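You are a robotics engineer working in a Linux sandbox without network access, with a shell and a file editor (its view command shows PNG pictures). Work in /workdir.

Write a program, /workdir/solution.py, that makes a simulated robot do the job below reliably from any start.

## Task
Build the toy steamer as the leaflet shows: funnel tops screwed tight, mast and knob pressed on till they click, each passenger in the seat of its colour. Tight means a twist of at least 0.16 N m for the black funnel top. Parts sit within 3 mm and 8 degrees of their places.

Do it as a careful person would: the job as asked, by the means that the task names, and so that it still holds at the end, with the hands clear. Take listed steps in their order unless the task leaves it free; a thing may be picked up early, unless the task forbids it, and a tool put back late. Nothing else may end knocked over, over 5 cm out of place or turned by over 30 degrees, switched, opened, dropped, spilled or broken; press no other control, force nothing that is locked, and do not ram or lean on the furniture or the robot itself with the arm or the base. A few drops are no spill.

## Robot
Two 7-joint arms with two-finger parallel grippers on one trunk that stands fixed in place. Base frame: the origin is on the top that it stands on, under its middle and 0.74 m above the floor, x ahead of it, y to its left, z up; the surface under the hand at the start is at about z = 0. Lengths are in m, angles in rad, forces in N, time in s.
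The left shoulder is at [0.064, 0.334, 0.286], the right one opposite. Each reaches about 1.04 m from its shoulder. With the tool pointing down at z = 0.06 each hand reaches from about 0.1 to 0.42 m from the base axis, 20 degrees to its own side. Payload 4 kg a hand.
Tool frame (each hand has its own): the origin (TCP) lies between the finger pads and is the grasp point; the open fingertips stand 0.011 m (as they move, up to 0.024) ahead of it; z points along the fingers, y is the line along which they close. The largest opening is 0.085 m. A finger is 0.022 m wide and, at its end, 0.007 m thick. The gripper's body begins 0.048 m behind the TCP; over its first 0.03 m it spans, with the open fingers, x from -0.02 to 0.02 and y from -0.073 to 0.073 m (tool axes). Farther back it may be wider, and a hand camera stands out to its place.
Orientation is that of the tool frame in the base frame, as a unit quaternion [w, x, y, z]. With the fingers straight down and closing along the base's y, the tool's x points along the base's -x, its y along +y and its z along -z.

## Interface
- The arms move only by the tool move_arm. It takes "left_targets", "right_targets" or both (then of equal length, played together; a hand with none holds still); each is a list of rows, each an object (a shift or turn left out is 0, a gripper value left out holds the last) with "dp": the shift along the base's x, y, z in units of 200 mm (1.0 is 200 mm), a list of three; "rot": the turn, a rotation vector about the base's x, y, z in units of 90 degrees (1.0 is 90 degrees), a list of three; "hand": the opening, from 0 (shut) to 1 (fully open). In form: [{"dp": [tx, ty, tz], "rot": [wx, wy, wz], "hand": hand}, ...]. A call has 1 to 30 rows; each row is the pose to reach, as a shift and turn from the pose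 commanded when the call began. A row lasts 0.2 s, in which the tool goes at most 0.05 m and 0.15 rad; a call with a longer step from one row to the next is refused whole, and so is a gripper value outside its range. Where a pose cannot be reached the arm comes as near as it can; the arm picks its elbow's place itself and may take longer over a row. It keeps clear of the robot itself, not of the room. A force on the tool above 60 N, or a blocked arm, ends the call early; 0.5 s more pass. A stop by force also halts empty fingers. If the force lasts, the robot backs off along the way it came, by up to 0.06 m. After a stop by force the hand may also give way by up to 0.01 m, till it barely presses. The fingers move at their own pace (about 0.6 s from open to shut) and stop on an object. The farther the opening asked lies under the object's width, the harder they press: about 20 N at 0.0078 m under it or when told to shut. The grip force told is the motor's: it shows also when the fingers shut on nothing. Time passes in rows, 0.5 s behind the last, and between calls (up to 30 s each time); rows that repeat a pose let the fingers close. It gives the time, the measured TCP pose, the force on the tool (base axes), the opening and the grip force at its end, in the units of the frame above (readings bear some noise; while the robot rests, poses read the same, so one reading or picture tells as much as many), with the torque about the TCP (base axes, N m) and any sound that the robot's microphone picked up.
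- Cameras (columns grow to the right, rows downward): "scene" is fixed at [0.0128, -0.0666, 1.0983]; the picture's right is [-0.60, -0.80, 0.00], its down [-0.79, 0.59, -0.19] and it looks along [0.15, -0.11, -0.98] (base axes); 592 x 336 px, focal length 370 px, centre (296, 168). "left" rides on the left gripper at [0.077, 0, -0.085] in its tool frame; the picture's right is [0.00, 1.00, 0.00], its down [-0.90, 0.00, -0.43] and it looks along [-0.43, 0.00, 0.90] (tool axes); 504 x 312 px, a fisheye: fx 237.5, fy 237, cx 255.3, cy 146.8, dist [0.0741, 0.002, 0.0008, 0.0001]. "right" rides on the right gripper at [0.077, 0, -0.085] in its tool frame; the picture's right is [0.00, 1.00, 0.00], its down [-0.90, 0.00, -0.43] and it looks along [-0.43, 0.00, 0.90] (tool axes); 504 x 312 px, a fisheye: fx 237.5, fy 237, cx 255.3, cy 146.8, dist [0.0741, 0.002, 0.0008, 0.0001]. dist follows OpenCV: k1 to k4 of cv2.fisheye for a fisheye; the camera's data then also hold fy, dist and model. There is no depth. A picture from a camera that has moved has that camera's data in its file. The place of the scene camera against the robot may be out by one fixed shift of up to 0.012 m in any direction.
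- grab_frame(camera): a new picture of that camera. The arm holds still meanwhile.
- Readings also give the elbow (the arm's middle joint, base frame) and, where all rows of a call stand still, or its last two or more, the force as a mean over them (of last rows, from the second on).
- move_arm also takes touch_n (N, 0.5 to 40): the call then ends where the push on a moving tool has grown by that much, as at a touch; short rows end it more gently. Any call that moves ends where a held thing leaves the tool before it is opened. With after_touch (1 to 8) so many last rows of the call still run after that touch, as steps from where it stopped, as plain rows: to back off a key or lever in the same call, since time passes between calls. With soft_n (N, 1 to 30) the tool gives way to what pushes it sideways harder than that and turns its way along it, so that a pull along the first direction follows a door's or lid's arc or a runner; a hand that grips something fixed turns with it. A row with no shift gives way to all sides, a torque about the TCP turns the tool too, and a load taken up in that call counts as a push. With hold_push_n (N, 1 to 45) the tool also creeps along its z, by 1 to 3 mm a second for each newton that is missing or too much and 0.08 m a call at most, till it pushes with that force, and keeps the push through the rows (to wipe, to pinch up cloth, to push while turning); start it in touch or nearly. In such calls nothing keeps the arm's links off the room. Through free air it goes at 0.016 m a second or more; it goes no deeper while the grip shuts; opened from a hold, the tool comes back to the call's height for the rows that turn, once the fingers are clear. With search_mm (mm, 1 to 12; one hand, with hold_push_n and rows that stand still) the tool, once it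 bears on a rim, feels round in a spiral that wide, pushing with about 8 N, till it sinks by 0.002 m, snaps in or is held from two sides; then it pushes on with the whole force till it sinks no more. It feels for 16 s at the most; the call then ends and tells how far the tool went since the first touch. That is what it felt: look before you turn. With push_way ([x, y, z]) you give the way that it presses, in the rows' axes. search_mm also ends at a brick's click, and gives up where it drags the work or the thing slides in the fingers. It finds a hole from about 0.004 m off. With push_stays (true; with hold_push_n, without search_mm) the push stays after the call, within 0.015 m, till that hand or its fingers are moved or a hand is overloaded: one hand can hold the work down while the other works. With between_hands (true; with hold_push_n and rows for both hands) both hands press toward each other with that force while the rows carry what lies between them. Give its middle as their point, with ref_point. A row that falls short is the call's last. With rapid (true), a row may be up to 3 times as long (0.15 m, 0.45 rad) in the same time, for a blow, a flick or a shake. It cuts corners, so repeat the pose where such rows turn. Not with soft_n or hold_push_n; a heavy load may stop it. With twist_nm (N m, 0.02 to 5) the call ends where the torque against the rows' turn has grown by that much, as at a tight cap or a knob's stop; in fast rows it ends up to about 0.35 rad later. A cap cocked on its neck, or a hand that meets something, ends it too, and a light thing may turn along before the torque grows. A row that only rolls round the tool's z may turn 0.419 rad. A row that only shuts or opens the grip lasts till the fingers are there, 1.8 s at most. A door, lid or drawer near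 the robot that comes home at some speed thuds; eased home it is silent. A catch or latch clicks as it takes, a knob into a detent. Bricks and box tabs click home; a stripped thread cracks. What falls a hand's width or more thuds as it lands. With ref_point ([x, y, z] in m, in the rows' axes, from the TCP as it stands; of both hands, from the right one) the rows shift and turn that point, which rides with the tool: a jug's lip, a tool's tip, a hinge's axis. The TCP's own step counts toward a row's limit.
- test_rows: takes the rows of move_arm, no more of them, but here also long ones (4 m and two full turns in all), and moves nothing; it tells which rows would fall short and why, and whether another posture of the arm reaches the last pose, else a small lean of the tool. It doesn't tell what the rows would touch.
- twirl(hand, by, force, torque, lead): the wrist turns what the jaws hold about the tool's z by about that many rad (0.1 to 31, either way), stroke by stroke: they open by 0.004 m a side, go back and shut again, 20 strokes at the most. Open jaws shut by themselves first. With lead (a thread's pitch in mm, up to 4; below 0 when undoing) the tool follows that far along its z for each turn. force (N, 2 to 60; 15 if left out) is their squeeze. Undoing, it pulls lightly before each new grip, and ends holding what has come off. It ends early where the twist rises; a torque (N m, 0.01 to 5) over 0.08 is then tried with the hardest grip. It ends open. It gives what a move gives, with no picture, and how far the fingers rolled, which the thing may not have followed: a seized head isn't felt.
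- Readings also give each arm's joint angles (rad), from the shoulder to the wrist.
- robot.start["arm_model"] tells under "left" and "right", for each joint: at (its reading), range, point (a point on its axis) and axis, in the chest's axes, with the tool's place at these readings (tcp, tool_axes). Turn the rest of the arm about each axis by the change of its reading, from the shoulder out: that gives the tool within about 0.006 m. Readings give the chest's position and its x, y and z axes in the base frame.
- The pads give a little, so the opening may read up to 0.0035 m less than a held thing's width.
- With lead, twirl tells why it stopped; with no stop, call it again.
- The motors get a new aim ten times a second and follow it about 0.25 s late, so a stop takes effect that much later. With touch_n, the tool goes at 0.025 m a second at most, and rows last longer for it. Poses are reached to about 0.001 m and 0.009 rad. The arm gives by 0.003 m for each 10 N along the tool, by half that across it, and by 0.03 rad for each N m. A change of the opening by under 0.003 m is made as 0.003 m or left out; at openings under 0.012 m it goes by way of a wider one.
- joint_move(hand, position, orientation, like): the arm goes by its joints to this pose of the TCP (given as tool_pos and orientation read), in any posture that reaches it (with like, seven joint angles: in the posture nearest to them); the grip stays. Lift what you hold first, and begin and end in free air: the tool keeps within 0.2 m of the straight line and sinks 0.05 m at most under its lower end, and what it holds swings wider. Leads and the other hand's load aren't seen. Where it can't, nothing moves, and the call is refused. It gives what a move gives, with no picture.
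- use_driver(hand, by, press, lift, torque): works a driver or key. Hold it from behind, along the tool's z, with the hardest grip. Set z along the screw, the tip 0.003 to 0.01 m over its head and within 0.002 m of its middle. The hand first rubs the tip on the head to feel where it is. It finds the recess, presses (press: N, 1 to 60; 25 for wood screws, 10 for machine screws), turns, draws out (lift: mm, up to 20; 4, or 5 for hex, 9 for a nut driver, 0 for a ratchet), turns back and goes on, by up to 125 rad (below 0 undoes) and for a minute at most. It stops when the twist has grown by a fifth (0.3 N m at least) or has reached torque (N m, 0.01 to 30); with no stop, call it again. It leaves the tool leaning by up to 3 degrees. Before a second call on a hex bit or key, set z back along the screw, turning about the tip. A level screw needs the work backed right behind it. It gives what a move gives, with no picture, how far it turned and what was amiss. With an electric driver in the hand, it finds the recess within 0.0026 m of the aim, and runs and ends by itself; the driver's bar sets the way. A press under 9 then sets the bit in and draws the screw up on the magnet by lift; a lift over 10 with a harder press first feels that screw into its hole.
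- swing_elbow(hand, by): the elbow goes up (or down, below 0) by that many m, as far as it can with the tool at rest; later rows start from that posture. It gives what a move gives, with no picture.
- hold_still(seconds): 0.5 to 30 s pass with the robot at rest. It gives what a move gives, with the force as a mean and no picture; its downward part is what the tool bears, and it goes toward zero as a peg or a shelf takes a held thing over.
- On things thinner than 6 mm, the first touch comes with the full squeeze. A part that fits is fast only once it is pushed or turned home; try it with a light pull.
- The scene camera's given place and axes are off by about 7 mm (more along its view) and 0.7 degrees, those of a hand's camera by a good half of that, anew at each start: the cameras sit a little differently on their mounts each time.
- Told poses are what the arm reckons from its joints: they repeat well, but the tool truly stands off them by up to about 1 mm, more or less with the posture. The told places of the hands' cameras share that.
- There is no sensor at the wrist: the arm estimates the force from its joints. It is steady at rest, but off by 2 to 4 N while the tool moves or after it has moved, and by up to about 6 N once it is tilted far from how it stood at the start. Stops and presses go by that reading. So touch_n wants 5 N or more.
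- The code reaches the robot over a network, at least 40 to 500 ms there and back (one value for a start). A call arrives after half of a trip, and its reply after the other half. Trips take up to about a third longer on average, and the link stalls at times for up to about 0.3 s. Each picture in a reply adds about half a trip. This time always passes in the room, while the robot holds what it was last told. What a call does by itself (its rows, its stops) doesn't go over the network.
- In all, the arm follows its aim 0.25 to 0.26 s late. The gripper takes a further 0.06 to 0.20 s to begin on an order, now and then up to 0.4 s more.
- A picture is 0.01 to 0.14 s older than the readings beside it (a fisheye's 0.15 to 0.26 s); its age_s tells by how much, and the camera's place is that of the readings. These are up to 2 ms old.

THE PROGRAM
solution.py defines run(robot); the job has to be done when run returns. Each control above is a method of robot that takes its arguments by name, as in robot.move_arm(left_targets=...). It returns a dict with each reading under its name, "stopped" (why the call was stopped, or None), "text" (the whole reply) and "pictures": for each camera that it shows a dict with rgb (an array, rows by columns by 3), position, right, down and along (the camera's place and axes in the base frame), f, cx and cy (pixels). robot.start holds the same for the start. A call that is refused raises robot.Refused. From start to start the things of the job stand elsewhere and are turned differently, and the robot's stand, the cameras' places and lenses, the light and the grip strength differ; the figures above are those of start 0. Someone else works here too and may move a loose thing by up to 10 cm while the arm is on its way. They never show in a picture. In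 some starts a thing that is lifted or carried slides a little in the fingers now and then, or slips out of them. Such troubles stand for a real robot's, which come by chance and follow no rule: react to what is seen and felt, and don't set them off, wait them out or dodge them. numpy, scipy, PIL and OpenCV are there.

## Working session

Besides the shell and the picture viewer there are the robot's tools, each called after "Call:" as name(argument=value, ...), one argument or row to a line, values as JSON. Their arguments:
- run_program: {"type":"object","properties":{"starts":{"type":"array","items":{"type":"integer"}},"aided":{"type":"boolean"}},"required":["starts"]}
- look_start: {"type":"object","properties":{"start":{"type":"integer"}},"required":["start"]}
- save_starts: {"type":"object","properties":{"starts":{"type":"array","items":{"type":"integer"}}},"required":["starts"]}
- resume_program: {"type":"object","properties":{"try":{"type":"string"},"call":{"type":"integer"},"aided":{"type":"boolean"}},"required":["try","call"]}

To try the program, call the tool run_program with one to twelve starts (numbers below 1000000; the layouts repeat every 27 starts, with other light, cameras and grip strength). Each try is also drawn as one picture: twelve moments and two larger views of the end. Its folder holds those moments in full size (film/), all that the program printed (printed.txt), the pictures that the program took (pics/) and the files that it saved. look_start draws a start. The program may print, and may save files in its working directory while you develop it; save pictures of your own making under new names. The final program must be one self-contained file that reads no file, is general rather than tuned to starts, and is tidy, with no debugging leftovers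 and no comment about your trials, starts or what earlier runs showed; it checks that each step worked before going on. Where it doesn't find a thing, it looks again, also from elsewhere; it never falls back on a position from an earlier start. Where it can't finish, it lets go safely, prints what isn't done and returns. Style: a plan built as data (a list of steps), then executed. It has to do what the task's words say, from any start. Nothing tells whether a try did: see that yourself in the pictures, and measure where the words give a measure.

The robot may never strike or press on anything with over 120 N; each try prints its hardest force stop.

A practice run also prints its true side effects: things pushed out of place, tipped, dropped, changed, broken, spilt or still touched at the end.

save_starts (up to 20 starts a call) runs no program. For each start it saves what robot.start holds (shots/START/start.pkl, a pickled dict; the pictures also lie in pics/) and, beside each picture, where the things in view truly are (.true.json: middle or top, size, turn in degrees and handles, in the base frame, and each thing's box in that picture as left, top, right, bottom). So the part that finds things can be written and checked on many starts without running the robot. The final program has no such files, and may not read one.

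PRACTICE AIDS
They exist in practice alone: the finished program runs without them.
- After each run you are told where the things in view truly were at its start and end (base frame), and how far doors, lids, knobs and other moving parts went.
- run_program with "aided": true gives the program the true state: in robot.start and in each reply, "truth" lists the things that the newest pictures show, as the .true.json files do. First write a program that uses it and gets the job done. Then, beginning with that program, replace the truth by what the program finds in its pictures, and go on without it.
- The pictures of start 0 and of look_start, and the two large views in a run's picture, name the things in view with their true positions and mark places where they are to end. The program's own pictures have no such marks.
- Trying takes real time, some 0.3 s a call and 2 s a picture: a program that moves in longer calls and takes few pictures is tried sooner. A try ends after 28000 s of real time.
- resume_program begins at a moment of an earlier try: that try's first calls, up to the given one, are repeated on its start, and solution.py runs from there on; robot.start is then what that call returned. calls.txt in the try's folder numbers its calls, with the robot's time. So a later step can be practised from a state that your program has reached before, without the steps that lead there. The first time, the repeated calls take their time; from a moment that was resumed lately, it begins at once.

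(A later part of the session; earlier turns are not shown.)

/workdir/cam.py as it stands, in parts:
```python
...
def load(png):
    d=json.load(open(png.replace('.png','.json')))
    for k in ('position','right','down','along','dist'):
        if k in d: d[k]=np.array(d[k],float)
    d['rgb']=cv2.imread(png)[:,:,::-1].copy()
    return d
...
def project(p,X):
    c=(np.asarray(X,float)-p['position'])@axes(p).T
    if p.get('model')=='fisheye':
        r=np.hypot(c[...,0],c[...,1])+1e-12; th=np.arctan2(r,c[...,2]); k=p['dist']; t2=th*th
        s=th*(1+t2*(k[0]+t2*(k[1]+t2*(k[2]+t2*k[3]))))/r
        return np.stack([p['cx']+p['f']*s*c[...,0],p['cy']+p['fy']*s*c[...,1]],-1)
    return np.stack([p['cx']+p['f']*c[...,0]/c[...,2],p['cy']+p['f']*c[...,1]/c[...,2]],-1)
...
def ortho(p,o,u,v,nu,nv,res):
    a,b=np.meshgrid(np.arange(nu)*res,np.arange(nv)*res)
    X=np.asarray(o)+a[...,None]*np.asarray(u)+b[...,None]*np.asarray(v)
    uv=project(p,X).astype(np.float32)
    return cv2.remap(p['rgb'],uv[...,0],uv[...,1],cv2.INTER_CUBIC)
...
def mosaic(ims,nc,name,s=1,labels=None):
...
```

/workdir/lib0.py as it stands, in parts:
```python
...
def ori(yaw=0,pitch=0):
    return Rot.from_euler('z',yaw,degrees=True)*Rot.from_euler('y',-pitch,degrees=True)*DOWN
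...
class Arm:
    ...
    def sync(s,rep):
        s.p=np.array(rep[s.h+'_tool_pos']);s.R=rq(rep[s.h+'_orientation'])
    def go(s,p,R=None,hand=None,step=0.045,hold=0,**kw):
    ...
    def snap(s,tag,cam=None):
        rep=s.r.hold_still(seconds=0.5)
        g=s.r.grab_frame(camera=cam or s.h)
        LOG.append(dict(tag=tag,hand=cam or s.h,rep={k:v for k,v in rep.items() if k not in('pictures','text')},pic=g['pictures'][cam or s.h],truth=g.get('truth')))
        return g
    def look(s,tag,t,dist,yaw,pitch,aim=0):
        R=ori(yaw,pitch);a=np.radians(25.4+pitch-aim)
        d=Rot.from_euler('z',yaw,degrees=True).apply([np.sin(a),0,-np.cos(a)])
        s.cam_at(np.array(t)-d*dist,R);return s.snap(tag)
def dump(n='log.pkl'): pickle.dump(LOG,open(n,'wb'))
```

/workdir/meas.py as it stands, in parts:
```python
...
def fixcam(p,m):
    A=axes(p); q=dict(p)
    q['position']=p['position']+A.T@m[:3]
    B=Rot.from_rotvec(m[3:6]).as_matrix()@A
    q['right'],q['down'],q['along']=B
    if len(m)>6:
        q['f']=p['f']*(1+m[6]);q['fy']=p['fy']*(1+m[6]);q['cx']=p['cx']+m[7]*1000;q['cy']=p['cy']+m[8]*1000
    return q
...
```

View /workdir/v/a.png

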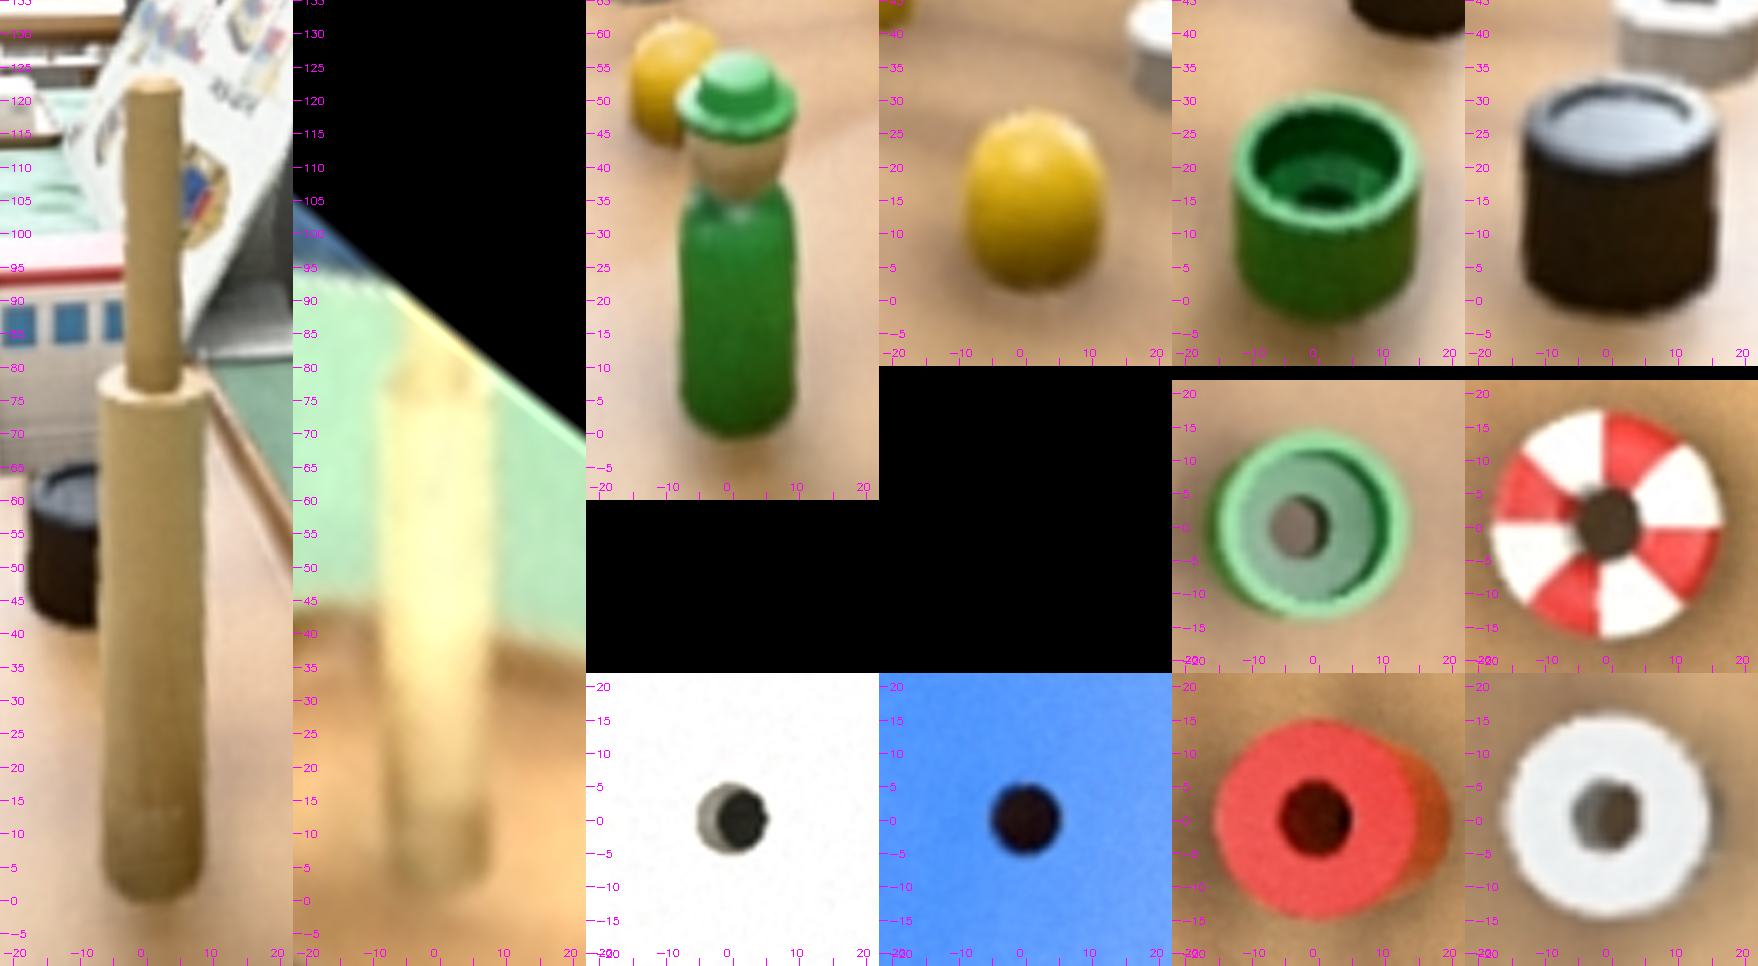

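```bash
cd /workdir
cat lib0.py > solution.py; cat >> solution.py <<'E'
def tip(w): return 0.011+np.sqrt(0.05712**2-(w/2-0.0049)**2)-0.043
def hp(u,v): return np.array([0.3+v/1000,-0.15-u/1000])
def show(rep): print('    >>',rep['text'].split('\nt:')[0][:400].replace('\n',' | ') if not rep['text'].startswith('t:') else '', {k:v for k,v in rep.items() if 'sound' in k or 'heard' in k})
def pick(A,name,xy,foot,w,h,yaw,pitch=0,safe=0.2):
    R=ori(yaw,pitch);z=R.apply([0,0,1])
    tcp=np.array([xy[0],xy[1],foot+h])-z*tip(w)
    A.go([tcp[0],tcp[1],safe],R,hand=min(1,(w+0.024)/0.085))
    A.go(tcp+[0,0,0.07],R);A.snap('pre_'+name)
    A.go(tcp+[0,0,0.01],R);A.go(tcp,R,step=0.005)
    r=A.go(tcp,R,hand=(w-0.009)/0.085);print('   grip',name,r[A.h+'_grip_width'],r[A.h+'_gripper_force'])
    A.go(tcp+[0,0,0.02],R,step=0.01);A.snap('hand_'+name)
    A.go([tcp[0],tcp[1],safe],R)
    return R.inv().apply(np.array([xy[0],xy[1],foot])-tcp)
def place(A,name,off,uv,seat,entry,w,yaw,pitch=0,safe=0.2,release=True):
    R=ori(yaw,pitch);xy=hp(*uv);tcp=np.array([xy[0],xy[1],seat])-R.apply(off)
    A.go([tcp[0],tcp[1],safe],R)
    hov=tcp+[0,0,entry-seat+0.004]
    A.go(hov,R,step=0.02);A.snap('hover_'+name)
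    r=A.go(tcp-[0,0,0.003],R,step=0.004,touch_n=6);show(r)
    dz=r[A.h+'_tool_pos'][2]-tcp[2];print('   depth left',name,round(dz*1000,1))
    if dz>0.002:
        r=A.r.move_arm(**{A.h+'_targets':[{}]*3},hold_push_n=8,search_mm=3,push_way=[0,0,-1]);print(r['text'][:600]);A.sync(r)
        print('   after search',np.round((A.p-tcp)*1000,1))
    A.snap('seat_'+name)
    if release:
        A.go(A.p,R,hand=(w+0.008)/0.085)
        A.go(A.p+[0,0,0.05],R,step=0.02);A.snap('done_'+name)
        A.go([A.p[0],A.p[1],safe],R)
def run(robot):
    L=Arm(robot,'left');R=Arm(robot,'right')
    try:
        L.go([0.35,0.0,0.25],ori(90))
        o=pick(L,'boat',(0.292,0.124),0.005,0.019,0.004,90);place(L,'boat',o,(-18,44),0.040,0.047,0.019,90)
        o=pick(L,'boat',(0.292,0.207),0.005,0.019,0.004,90);place(L,'boat',o,(-18,-44),0.040,0.047,0.019,90)
        o=pick(L,'saloon',(0.455,0.195),0.005,0.054,0.019,90);place(L,'saloon',o,(-18,0),0.040,0.138,0.054,90)
        o=pick(L,'deck',(0.37,0.195),0.013,0.058,-0.004,90);place(L,'deck',o,(-18,0),0.070,0.138,0.058,90)
        L.go([0.3,0.1,0.22],ori(180))
        o=pick(L,'cabin',(0.292,0.277),0.005,0.042,0.012,270);place(L,'cabin',o,(-104,0),0.040,0.05,0.042,270)
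        L.go([0.35,0.2,0.25],ori(180))
        R.go([0.4,-0.45,0.25],ori(90))
        o=pick(R,'house',(0.452,-0.423),0.005,0.042,0.028,90,safe=0.22);place(R,'house',o,(68,0),0.040,0.05,0.042,90,safe=0.22)
        R.go([0.4,-0.5,0.25],ori(90))
        o=pick(L,'funnel',(0.225,0.195),0.005,0.03,0.014,180,10);place(L,'funnel',o,(12,0),0.078,0.138,0.03,180,10)
        o=pick(L,'funnel',(0.225,0.267),0.005,0.03,0.014,180,15);place(L,'funnel',o,(-48,0),0.078,0.138,0.03,180,15)
        L.go([0.35,0.2,0.25],ori(180))
        o=pick(R,'band',(0.378,-0.423),0.005,0.03,0.002,180);place(R,'band',o,(12,0),0.112,0.138,0.03,180)
        o=pick(R,'band',(0.304,-0.423),0.005,0.03,0.002,180);place(R,'band',o,(-48,0),0.112,0.138,0.03,180)
    finally:
        dump()
E
```

```text
(no output)
```

Call:
run_program(
  starts=[25],
  aided=true,
)

```text
start 25: the program ran to its end; ended at 354 s after 243 calls; force stops 0; side effects: none; picture: runs/006_start25/film.png
truly, at the start (base frame, m): toy steamer hull middle [0.3, -0.15, 0.069], turned -90.0 degrees; orange lifeboat middle [0.292, 0.207, 0.013], turned -90.0 degrees; orange lifeboat middle [0.292, 0.124, 0.013], turned -90.0 degrees; white saloon block middle [0.455, 0.195, 0.02], turned -90.0 degrees; blue upper deck middle [0.37, 0.195, 0.017], turned -90.0 degrees; tall wheelhouse middle [0.452, -0.423, 0.032], turned -90.0 degrees; low yellow cabin middle [0.292, 0.277, 0.019], turned -90.0 degrees; red funnel middle [0.225, 0.267, 0.022], turned -90.0 degrees; white funnel band middle [0.378, -0.423, 0.011], turned -90.0 degrees; red funnel middle [0.225, 0.195, 0.022], turned -90.0 degrees; white funnel band middle [0.304, -0.423, 0.011], turned -90.0 degrees; green lookout basket middle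 [0.378, -0.567, 0.013], turned -90.0 degrees; green peg passenger middle [0.304, -0.567, 0.03], turned -90.0 degrees; yellow peg passenger middle [0.23, -0.423, 0.03], turned -90.0 degrees; purple peg passenger middle [0.23, -0.495, 0.03], turned -90.0 degrees; blue peg passenger middle [0.23, -0.567, 0.03], turned -90.0 degrees
truly, at the end (base frame, m): toy steamer hull middle [0.297, -0.151, 0.069], turned -90.0 degrees; orange lifeboat middle [0.253, -0.133, 0.048], turned -89.0 degrees; orange lifeboat middle [0.34, -0.132, 0.048], turned -90.0 degrees; white saloon block middle [0.297, -0.132, 0.055], turned -90.0 degrees; blue upper deck middle [0.297, -0.132, 0.074], turned -90.0 degrees; tall wheelhouse middle [0.297, -0.218, 0.067], turned -91.0 degrees; low yellow cabin middle [0.297, -0.047, 0.054], turned -87.0 degrees; red funnel middle [0.297, -0.103, 0.095], turned -90.0 degrees; white funnel band middle [0.297, -0.163, 0.118], turned -90.0 degrees; red funnel middle [0.297, -0.162, 0.095], turned -113.0 degrees; white funnel band middle [0.297, -0.102, 0.118], turned -67.0 degrees; green lookout basket middle [0.378, -0.567, 0.013], turned -90.0 degrees; green peg passenger middle [0.304, -0.567, 0.03], turned -90.0 degrees; yellow peg passenger middle [0.23, -0.423, 0.03], turned -90.0 degrees; purple peg passenger middle [0.23, -0.495, 0.03], turned -90.0 degrees; blue peg passenger middle [0.23, -0.567, 0.03], turned -90.0 degrees
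go [ 0.304  -0.423   0.0312] err [ 0.2  0.2 -0.7] 0.0 F [1.2, 0.9, 2.1] w 0.0541 None [-0.35  0.52  0.03  2.46 -0.09  0.16  0.46]
right go [ 0.304  -0.423   0.0312] err [ 0.2  0.2 -0.6] 0.0 F [1.2, 0.9, 2.4] w 0.0299 None [-0.35  0.52  0.03  2.46 -0.09  0.16  0.46]
   grip band 0.0299 19.1
right go [ 0.304  -0.423   0.0512] err [-0.5  0.6  0.5] 0.0 F [1.1, -0.5, 0.1] w 0.0299 None [-0.33  0.44  0.04  2.44 -0.08  0.26  0.45]
right go [ 0.304 -0.423  0.2  ] err [0.1 0.4 0.3] 0.0 F [1.7, 1.2, -1.1] w 0.0299 None [-0.28  0.04  0.09  2.21 -0.    0.89  0.37]
right go [ 0.3   -0.102  0.2  ] err [ 0.2 -1.  -0.3] 0.0 F [1.2, 0.4, 0.1] w 0.0299 None [ 0.41  0.22 -0.41  2.02  0.11  0.93 -0.87]
right go [ 0.3    -0.102   0.1682] err [-0.4  0.6 -0. ] 0.0 F [2.5, 0.4, 2.1] w 0.0299 None [ 0.44  0.28 -0.39  2.07  0.14  0.82 -0.92]
right go [ 0.3    -0.102   0.1352] err [ 0.4  0.3 27.6] 0.0 F [1.3, -0.4, -1.0] w 0.0299 stopped in row 4 (right hand): the force on the tool changed by as much as was asked; the commanded pose now lies on the row's line, as far along as the tool got [ 0.44  0.29 -0.39  2.08  0.15  0.8  -0.92]
    t: 339.2
left_tool_pos: [0.3492, 0.1985, 0.2497]
left_orientation: [0.0, 1.0, 0.0, 0.0]
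left_ft_force: [-0.2, 1.5, 0.9]
left_wrist_torque: [-0.29, -0.03, -0.08]
left_grip_width: 0.0381
left_gripper_force: 0.0
left_joint angles: [0.658, 0.087, 0.258, 1.967, -0.024, 1.089, -0.391]
left_elbow: [0.0939,
    >>  {}
   depth left band 24.6
t: 347.8
left_tool_pos: [0.3492, 0.1985, 0.2497]
left_orientation: [0.0, 1.0, 0.0, 0.0]
left_ft_force: [-0.4, 1.5, 0.9]
left_mean force: [-0.28, 1.36, 0.89]
left_wrist_torque: [-0.3, -0.06, -0.08]
left_grip_width: 0.0381
left_gripper_force: 0.0
left_joint angles: [0.658, 0.087, 0.258, 1.967, -0.024, 1.089, -0.391]
left_elbow: [0.0939, 0.3111, 0.7049]
right_tool_pos: [0.2946, -0.1023, 0.1355]
right_orientation: [0.0, 1.0, 0.0, -0.001]
right_ft_force: [1.3, 0.4, 1.4]
right_mean force: [-0.14, 0.26, 6.6]
right_wrist_torque: [-0.26, 0.45, 0.4]
right_grip_width: 0.0279
right_gripper_force: 23.2
rig
   after search [-5.4 -0.3 -2.7]
right go [ 0.2946 -0.1023  0.1355] err [0.2 0.  0. ] 0.16 F [1.7, 0.4, 0.4] w 0.0381 None [ 0.47  0.34 -0.37  2.13  0.18  0.7  -0.96]
right go [ 0.2946 -0.1023  0.1855] err [0.2 0.2 0.1] 0.16 F [1.1, 0.0, 0.5] w 0.0381 None [ 0.44  0.23 -0.4   2.05  0.12  0.88 -0.9 ]
right go [ 0.2946 -0.1023  0.2   ] err [0.9 0.2 0.3] 0.16 F [0.3, 0.6, -0.2] w 0.0381 None [ 0.43  0.21 -0.4   2.02  0.1   0.93 -0.88]
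```

```bash
cd /workdir; grep -E "grip |depth left|after search|stopped in" runs/006_start25/printed.txt | cut -c1-150; grep -A28 "depth left band 24" runs/006_start25/printed.txt | tail -12; python3 -c "
from cam import *
import pickle
L=pickle.load(open('runs/006_start25/log.pkl','rb'))
print([(i,l['tag']) for i,l in enumerate(L) if l['tag'].startswith('hover')])
idx=[2,3,12,13,17,22,27,32,33,42,43,49]
mosaic([L[i]['pic']['rgb'] for i in idx],3,'v/a.png',1.2,[(i,L[i]['tag']) for i in idx])
"
```

```text
   grip boat 0.0187 20.4
left go [ 0.344  -0.132   0.0659] err [-0.4 -0.5  3.5] 0.18 F [-2.3, -1.3, -0.7] w 0.0187 stopped in row 4 (left hand): the force on the tool changed 
   depth left boat 0.5
   grip boat 0.0187 18.9
left go [ 0.256  -0.132   0.0659] err [0.4 0.3 2.9] 0.23 F [-0.1, 0.9, 1.1] w 0.0187 stopped in row 4 (left hand): the force on the tool changed by as
   depth left boat -0.1
   grip saloon 0.0541 20.8
left go [ 0.3    -0.132   0.0767] err [ 0.5 -0.5  3. ] 0.23 F [-1.1, 2.4, 0.2] w 0.0541 stopped in row 27 (left hand): the force on the tool changed b
   depth left saloon 0.0
   grip deck 0.0581 23.1
left go [ 0.3    -0.132   0.0828] err [0.  0.1 9.6] 0.18 F [-0.5, 0.6, 2.0] w 0.0581 stopped in row 19 (left hand): the force on the tool changed by a
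   depth left deck 6.6
   after search [-0.5  0.1  2.7]
   grip cabin 0.0415 23.2
left go [ 0.3    -0.046   0.0718] err [-0.3  0.2  9.7] 0.27 F [-1.2, -0.3, 0.6] w 0.0422 stopped in row 4 (left hand): the force on the tool changed b
   depth left cabin 6.7
   after search [-3.7  0.9  6.2]
   grip house 0.0415 23.0
right go [ 0.3    -0.218   0.0878] err [-0.1  0.3 12.7] 0.11 F [0.9, 0.5, 0.5] w 0.0415 stopped in row 3 (right hand): the force on the tool changed b
   depth left house 9.7
   after search [-0.8 -1.1 -2.2]
   grip funnel 0.0299 19.3
left go [ 0.3042 -0.162   0.1129] err [-1.5 -0.6 43. ] 0.16 F [-4.0, 0.3, -0.8] w 0.0299 stopped in row 8 (left hand): the force on the tool changed b
   depth left funnel 40.0
   after search [-5.7  0.3 -8.2]
   grip funnel 0.0299 19.3
left go [ 0.3063 -0.102   0.1124] err [-0.3  0.8 62.5] 0.13 F [-0.9, 2.4, 2.0] w 0.0299 stopped in row 3 (left hand): the force on the tool changed by
   depth left funnel 59.5
   after search [-2.9 -0.3 -1.2]
   grip band 0.0299 23.6
right go [ 0.3    -0.162   0.1352] err [ 0.7 -0.2 29. ] 0.84 F [0.1, 0.4, 0.8] w 0.0299 stopped in row 3 (right hand): the force on the tool changed b
   depth left band 26.0
   after search [-1.5 -0.4 18.4]
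   grip band 0.0299 19.1
right go [ 0.3    -0.102   0.1352] err [ 0.4  0.3 27.6] 0.0 F [1.3, -0.4, -1.0] w 0.0299 stopped in row 4 (right hand): the force on the tool changed 
   depth left band 24.6
   after search [-5.4 -0.3 -2.7]
right_tool_pos: [0.2946, -0.1023, 0.1355]
right_orientation: [0.0, 1.0, 0.0, -0.001]
right_ft_force: [1.3, 0.4, 1.4]
right_mean force: [-0.14, 0.26, 6.6]
right_wrist_torque: [-0.26, 0.45, 0.4]
right_grip_width: 0.0279
right_gripper_force: 23.2
rig
   after search [-5.4 -0.3 -2.7]
right go [ 0.2946 -0.1023  0.1355] err [0.2 0.  0. ] 0.16 F [1.7, 0.4, 0.4] w 0.0381 None [ 0.47  0.34 -0.37  2.13  0.18  0.7  -0.96]
right go [ 0.2946 -0.1023  0.1855] err [0.2 0.2 0.1] 0.16 F [1.1, 0.0, 0.5] w 0.0381 None [ 0.44  0.23 -0.4   2.05  0.12  0.88 -0.9 ]
right go [ 0.2946 -0.1023  0.2   ] err [0.9 0.2 0.3] 0.16 F [0.3, 0.6, -0.2] w 0.0381 None [ 0.43  0.21 -0.4   2.02  0.1   0.93 -0.88]
[(2, 'hover_boat'), (7, 'hover_boat'), (12, 'hover_saloon'), (17, 'hover_deck'), (22, 'hover_cabin'), (27, 'hover_house'), (32, 'hover_funnel'), (37, 'hover_funnel'), (42, 'hover_band'), (47, 'hover_band')]
```

View /workdir/v/a.png

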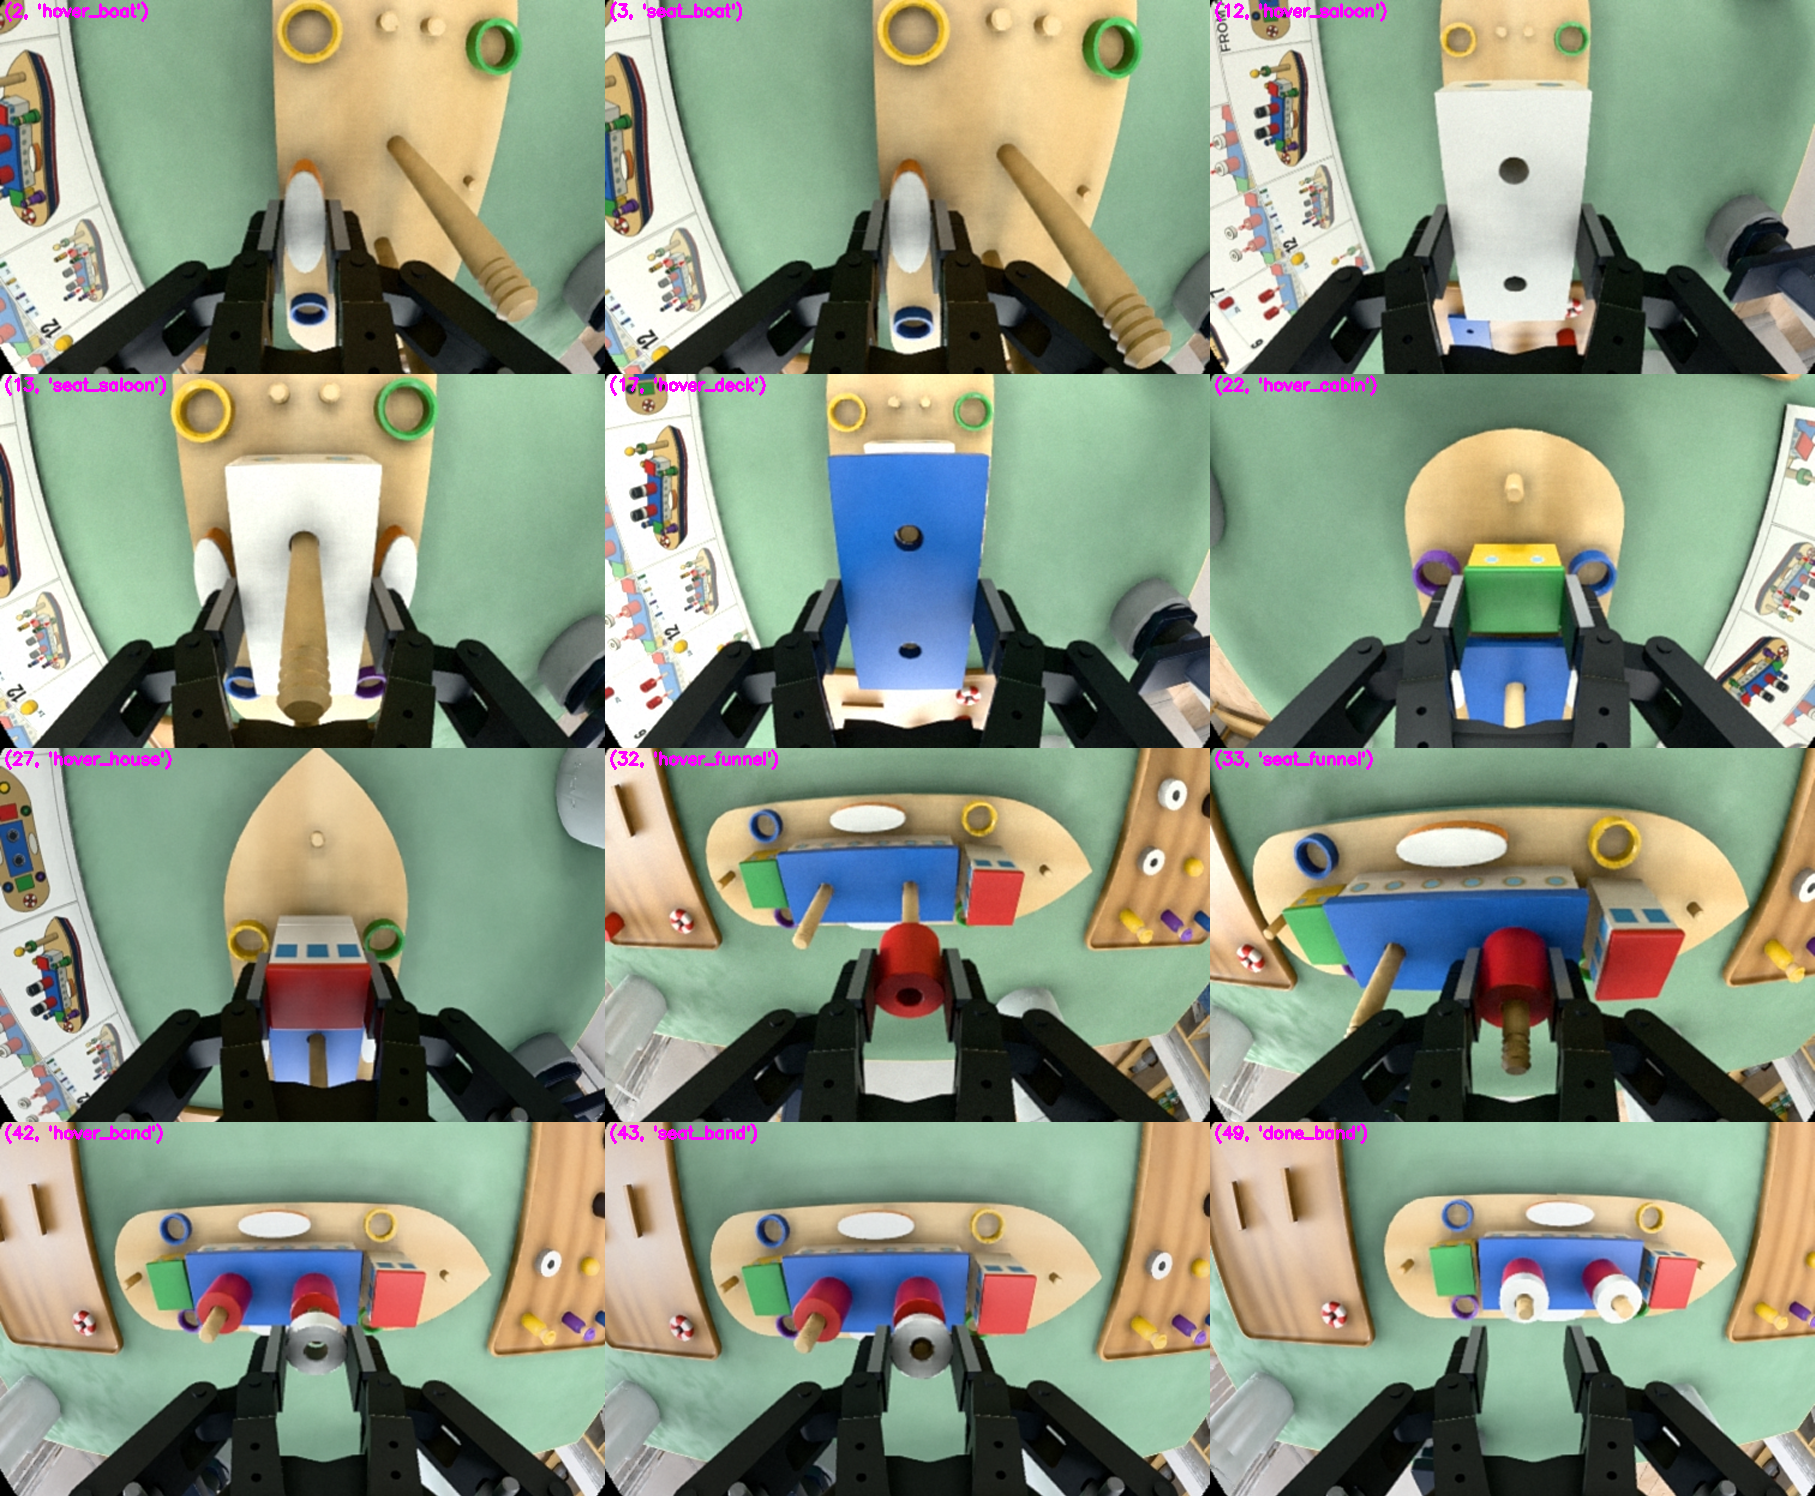

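```bash
cd /workdir
python3 -c "
from meas import *
np.set_printoptions(precision=0,suppress=True,linewidth=200)
for s in (4,7,10,0,18):
    p=pickle.load(open(f'shots/{s}/start.pkl','rb'))['pictures']['left' if s!=10 else 'right'];g=p['rgb'].astype(float).mean(2)
    rows=[]
    for r in range(205,222):
        x=150+np.argmax(np.diff(g[r,150:200]));pr=g[r,x-8:x+9];h=(pr[:3].mean()+pr[-3:].mean())/2
        k=np.interp(h,np.maximum.accumulate(pr),np.arange(17));rows.append(np.interp(k+np.arange(-4,4.1,.5),np.arange(17),pr))
    print(s,np.median(rows,0))
"
cat lib0.py > solution.py; cat >> solution.py <<'E'
import time
def run(robot):
    L=Arm(robot,'left');R=Arm(robot,'right')
    try:
        L.go([0.33,0.02,0.2],ori(90),hand=0.35)
        R.go([0.33,-0.3,0.27],ori(90))
        R.look('grip',[0.33,0.02,0.3],0.24,90,60,8)
        L.go(L.p,ori(180),hand=1);R.snap('grip')
        L.go(L.p,ori(180),hand=0.2);R.snap('grip')
        r=robot.test_rows(left_targets=[dict(dp=[0,0.2,0]),dict(dp=[-0.9,1.3,-0.6]),dict(dp=[0,0,0],rot=[0,0,1.5]),dict(dp=[0,0,0],rot=[0,0,2.5])]);print(r)
        r=robot.test_rows(left_targets=[dict(dp=[0,0.2,0]),dict(dp=[0,0,0],rot=[0,0,-1.5])]);print(r)
        R.go([0.33,-0.3,0.3],ori(90));R.go([0.33,-0.55,0.3],ori(90))
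        L.go([0.3,0.1,0.3],ori(90));L.go([0.3,0.1,0.25],ori(30))
        L.go([0.3,0.15,0.25],ori(150));L.look('pole',[0.05,0.05,0.05],0.33,170,15,10)
        L.go([0.3,0.15,0.25],ori(150))
        for d in ([0.0003,0,0],[0.0003,0,0],[0.0003,0,0],[0,0.0005,0],[0,0.0005,0],[-0.0005,0,0],[0,-0.0003,0],[0,0,-0.004],[0,0,-0.004],[0,0,0]):
            L.go(L.p+d)
        print(time.time())
    finally:
        dump()
E
```

```text
4 [ 29.  34.  43.  52.  50.  49.  60.  73.  97. 112. 135. 150. 159. 165. 163. 152. 149.]
7 [ 42.  41.  40.  40.  42.  51.  66.  85. 105. 124. 141. 151. 159. 159. 157. 153. 148.]
10 [ 29.  29.  29.  29.  31.  36.  46.  60.  77.  93. 108. 118. 124. 127. 128. 128. 128.]
0 [ 80.  81.  80.  79.  77.  74.  88. 115. 162. 210. 236. 253. 255. 254. 254. 254. 253.]
18 [ 50.  51.  51.  49.  47.  44.  54.  78. 132. 185. 213. 224. 226. 223. 222. 222. 223.]
```

Call:
run_program(
  starts=[25],
)

```text
start 25: the program ran to its end; ended at 41 s after 32 calls; force stops 0; side effects: none; picture: runs/007_start25/film.png
truly, at the start (base frame, m): toy steamer hull middle [0.3, -0.15, 0.069], turned -90.0 degrees; orange lifeboat middle [0.292, 0.207, 0.013], turned -90.0 degrees; orange lifeboat middle [0.292, 0.124, 0.013], turned -90.0 degrees; white saloon block middle [0.455, 0.195, 0.02], turned -90.0 degrees; blue upper deck middle [0.37, 0.195, 0.017], turned -90.0 degrees; tall wheelhouse middle [0.452, -0.423, 0.032], turned -90.0 degrees; low yellow cabin middle [0.292, 0.277, 0.019], turned -90.0 degrees; red funnel middle [0.225, 0.267, 0.022], turned -90.0 degrees; white funnel band middle [0.378, -0.423, 0.011], turned -90.0 degrees; red funnel middle [0.225, 0.195, 0.022], turned -90.0 degrees; white funnel band middle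 [0.304, -0.423, 0.011], turned -90.0 degrees; green lookout basket middle [0.378, -0.567, 0.013], turned -90.0 degrees; green peg passenger middle [0.304, -0.567, 0.03], turned -90.0 degrees; yellow peg passenger middle [0.23, -0.423, 0.03], turned -90.0 degrees; purple peg passenger middle [0.23, -0.495, 0.03], turned -90.0 degrees; blue peg passenger middle [0.23, -0.567, 0.03], turned -90.0 degrees
truly, at the end (base frame, m): toy steamer hull middle [0.3, -0.15, 0.069], turned -90.0 degrees; orange lifeboat middle [0.292, 0.207, 0.013], turned -90.0 degrees; orange lifeboat middle [0.292, 0.124, 0.013], turned -90.0 degrees; white saloon block middle [0.455, 0.195, 0.02], turned -90.0 degrees; blue upper deck middle [0.37, 0.195, 0.017], turned -90.0 degrees; tall wheelhouse middle [0.452, -0.423, 0.032], turned -90.0 degrees; low yellow cabin middle [0.292, 0.277, 0.019], turned -90.0 degrees; red funnel middle [0.225, 0.267, 0.022], turned -90.0 degrees; white funnel band middle [0.378, -0.423, 0.011], turned -90.0 degrees; red funnel middle [0.225, 0.195, 0.022], turned -90.0 degrees; white funnel band middle [0.304, -0.423, 0.011], turned -90.0 degrees; green lookout basket middle [0.378, -0.567, 0.013], turned -90.0 degrees; green peg passenger middle [0.304, -0.567, 0.03], turned -90.0 degrees; yellow peg passenger middle [0.23, -0.423, 0.03], turned -90.0 degrees; purple peg passenger middle [0.23, -0.495, 0.03], turned -90.0 degrees; blue peg passenger middle [0.23, -0.567, 0.03], turned -90.0 degrees
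, 4 (row 2: joint 4 at its end (1 is at the shoulder); short by 0.109 m and 0.0 rad; another posture of the arm reaches the last pose)', 'pictures': {}}
{'stopped': None, 'text': 'every row is in reach', 'every row is in reach': '', 'pictures': {}}
right go [ 0.33 -0.3   0.3 ] err [ 0.6 -0.2  0.8] 0.3 F [0.0, 1.8, 0.8] w 0.0853 None [ 0.06 -0.06 -0.04  1.94 -0.    1.26 -1.66]
right go [ 0.33 -0.55  0.3 ] err [0.2 1.1 0.3] 0.16 F [0.5, -0.2, -0.1] w 0.0853 None [-0.34  0.11  0.39  1.77 -0.04  1.27 -0.83]
left go [0.3 0.1 0.3] err [-0.4  0.2  0.4] 0.3 F [-1.1, 0.6, -2.5] w 0.0173 None [ 1.07  0.07  0.33  1.82 -0.03  1.26  0.85]
left go [0.3  0.1  0.25] err [ 0.2 -0.2  0.4] 0.43 F [-1.2, 2.1, 1.2] w 0.0173 None [ 1.05  0.13  0.33  1.92 -0.05  1.1   1.92]
left go [0.3  0.15 0.25] err [0.5 0.5 0.3] 0.42 F [-2.1, 1.6, -1.4] w 0.0173 None [ 1.04  0.04  0.44  2.01 -0.03  1.09 -0.08]
left go [0.1195 0.0377 0.2725] err [-0.4  0.3  0.1] 0.1 F [-1.7, 3.3, -0.6] w 0.0173 None [ 1.42  0.12  0.3   1.89 -0.25  1.31 -0.85]
left go [0.3  0.15 0.25] err [ 0.   0.8 -0.3] 0.26 F [-0.5, 1.8, -0.7] w 0.0173 None [ 1.08  0.04  0.47  2.02 -0.03  1.09 -0.08]
left go [0.3003 0.15   0.25  ] err [ 0.3 -0.2  0. ] 0.16 F [-0.1, 1.3, 0.0] w 0.0173 None [ 1.08  0.04  0.47  2.02 -0.02  1.08 -0.08]
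left go [0.3006 0.15   0.25  ] err [-0.5  0.   0. ] 0.16 F [-0.6, 1.3, 0.2] w 0.0173 None [ 1.08  0.04  0.47  2.02 -0.02  1.08 -0.08]
left go [0.3009 0.15   0.25  ] err [ 0.2 -0.4  0. ] 0.19 F [0.0, 1.3, 0.4] w 0.0173 None [ 1.08  0.04  0.47  2.01 -0.03  1.09 -0.08]
left go [0.3009 0.1505 0.25  ] err [ 0.8  0.  -0.3] 0.16 F [-0.6, 1.5, 0.8] w 0.0173 None [ 1.08  0.04  0.47  2.02 -0.03  1.08 -0.08]
left go [0.3009 0.151  0.25  ] err [-0.5  0.1 -0.1] 0.16 F [-0.2, 0.5, 1.1] w 0.0173 None [ 1.08  0.04  0.47  2.02 -0.02  1.08 -0.08]
left go [0.3004 0.151  0.25  ] err [ 0.1  0.1 -0.1] 0.19 F [-0.1, 0.5, 1.1] w 0.0173 None [ 1.08  0.04  0.47  2.02 -0.02  1.08 -0.08]
left go [0.3004 0.1507 0.25  ] err [ 0.1  0.3 -0.1] 0.19 F [-0.1, 0.5, 1.1] w 0.0173 None [ 1.08  0.04  0.47  2.02 -0.02  1.08 -0.08]
left go [0.3004 0.1507 0.246 ] err [0.5 0.2 0.2] 0.19 F [-0.1, 1.0, 1.7] w 0.0173 None [ 1.08  0.05  0.47  2.03 -0.03  1.07 -0.07]
left go [0.3004 0.1507 0.242 ] err [0.2 0.3 0.1] 0.15 F [-1.0, 0.4, 1.9] w 0.0173 None [ 1.08  0.05  0.47  2.04 -0.03  1.06 -0.07]
left go [0.3004 0.1507 0.242 ] err [0.4 0.1 0.5] 0.25 F [-1.1, 0.4, 2.0] w 0.0173 None [ 1.08  0.05  0.47  2.04 -0.03  1.06 -0.07]
1798605967.3005793
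```

```bash
cd /workdir; grep -n "short\|reach" runs/007_start25/printed.txt | cut -c1-600; python3 -c "
from meas import *
xb=np.load('cal25b.npy')
L=pickle.load(open('runs/007_start25/log.pkl','rb'))
ims=[]
for i in range(3):
    p=fixcam(L[i]['pic'],xb[6:12]);t=np.array(L[i]['rep']['left_tool_pos'])
    if i==0: t=t+[0,-0.03,0]
    im=ortho(p,t+[-0.11,0,0.2],[1,0,0],[0,0,-1],600,620,0.0004)
    for k in range(-100,130,20): x=int((k+110)/.4);cv2.line(im,(x,0),(x,620),(255,0,255) if k==0 else (200,160,200),1);cv2.putText(im,str(k),(x,615),0,.4,(255,0,0))
    for k in range(-40,200,20): y=int((200-k)/.4);cv2.line(im,(0,y),(600,y),(255,0,255) if k==0 else (200,160,200),1);cv2.putText(im,str(k),(0,y),0,.4,(255,0,0))
    ims.append(im)
p=fixcam(L[3]['pic'],xb[:6]);im=cv2.resize(p['rgb'],None,fx=1.2,fy=1.2)
for x in np.arange(-0.1,0.21,0.05):
  for y in np.arange(-0.2,0.36,0.05):
    u=project(p,np.array([x,y,0]))*1.2;cv2.circle(im,(int(u[0]),int(u[1])),4 if abs(x)+abs(y)<1e-6 else 2,(255,0,255),-1)
ims+=[im[:,:600],L[0]['pic']['rgb'],L[1]['pic']['rgb']]
mosaic(ims,3,'v/a.png')
"
```

```text
6:{'stopped': None, 'text': 'left hand would fall short: row 2, 3, 4 (row 2: joint 4 at its end (1 is at the shoulder); short by 0.109 m and 0.0 rad; another posture of the arm reaches the last pose)', 'left hand would fall short': 'row 2, 3, 4 (row 2: joint 4 at its end (1 is at the shoulder); short by 0.109 m and 0.0 rad; another posture of the arm reaches the last pose)', 'pictures': {}}
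7:{'stopped': None, 'text': 'every row is in reach', 'every row is in reach': '', 'pictures': {}}
```

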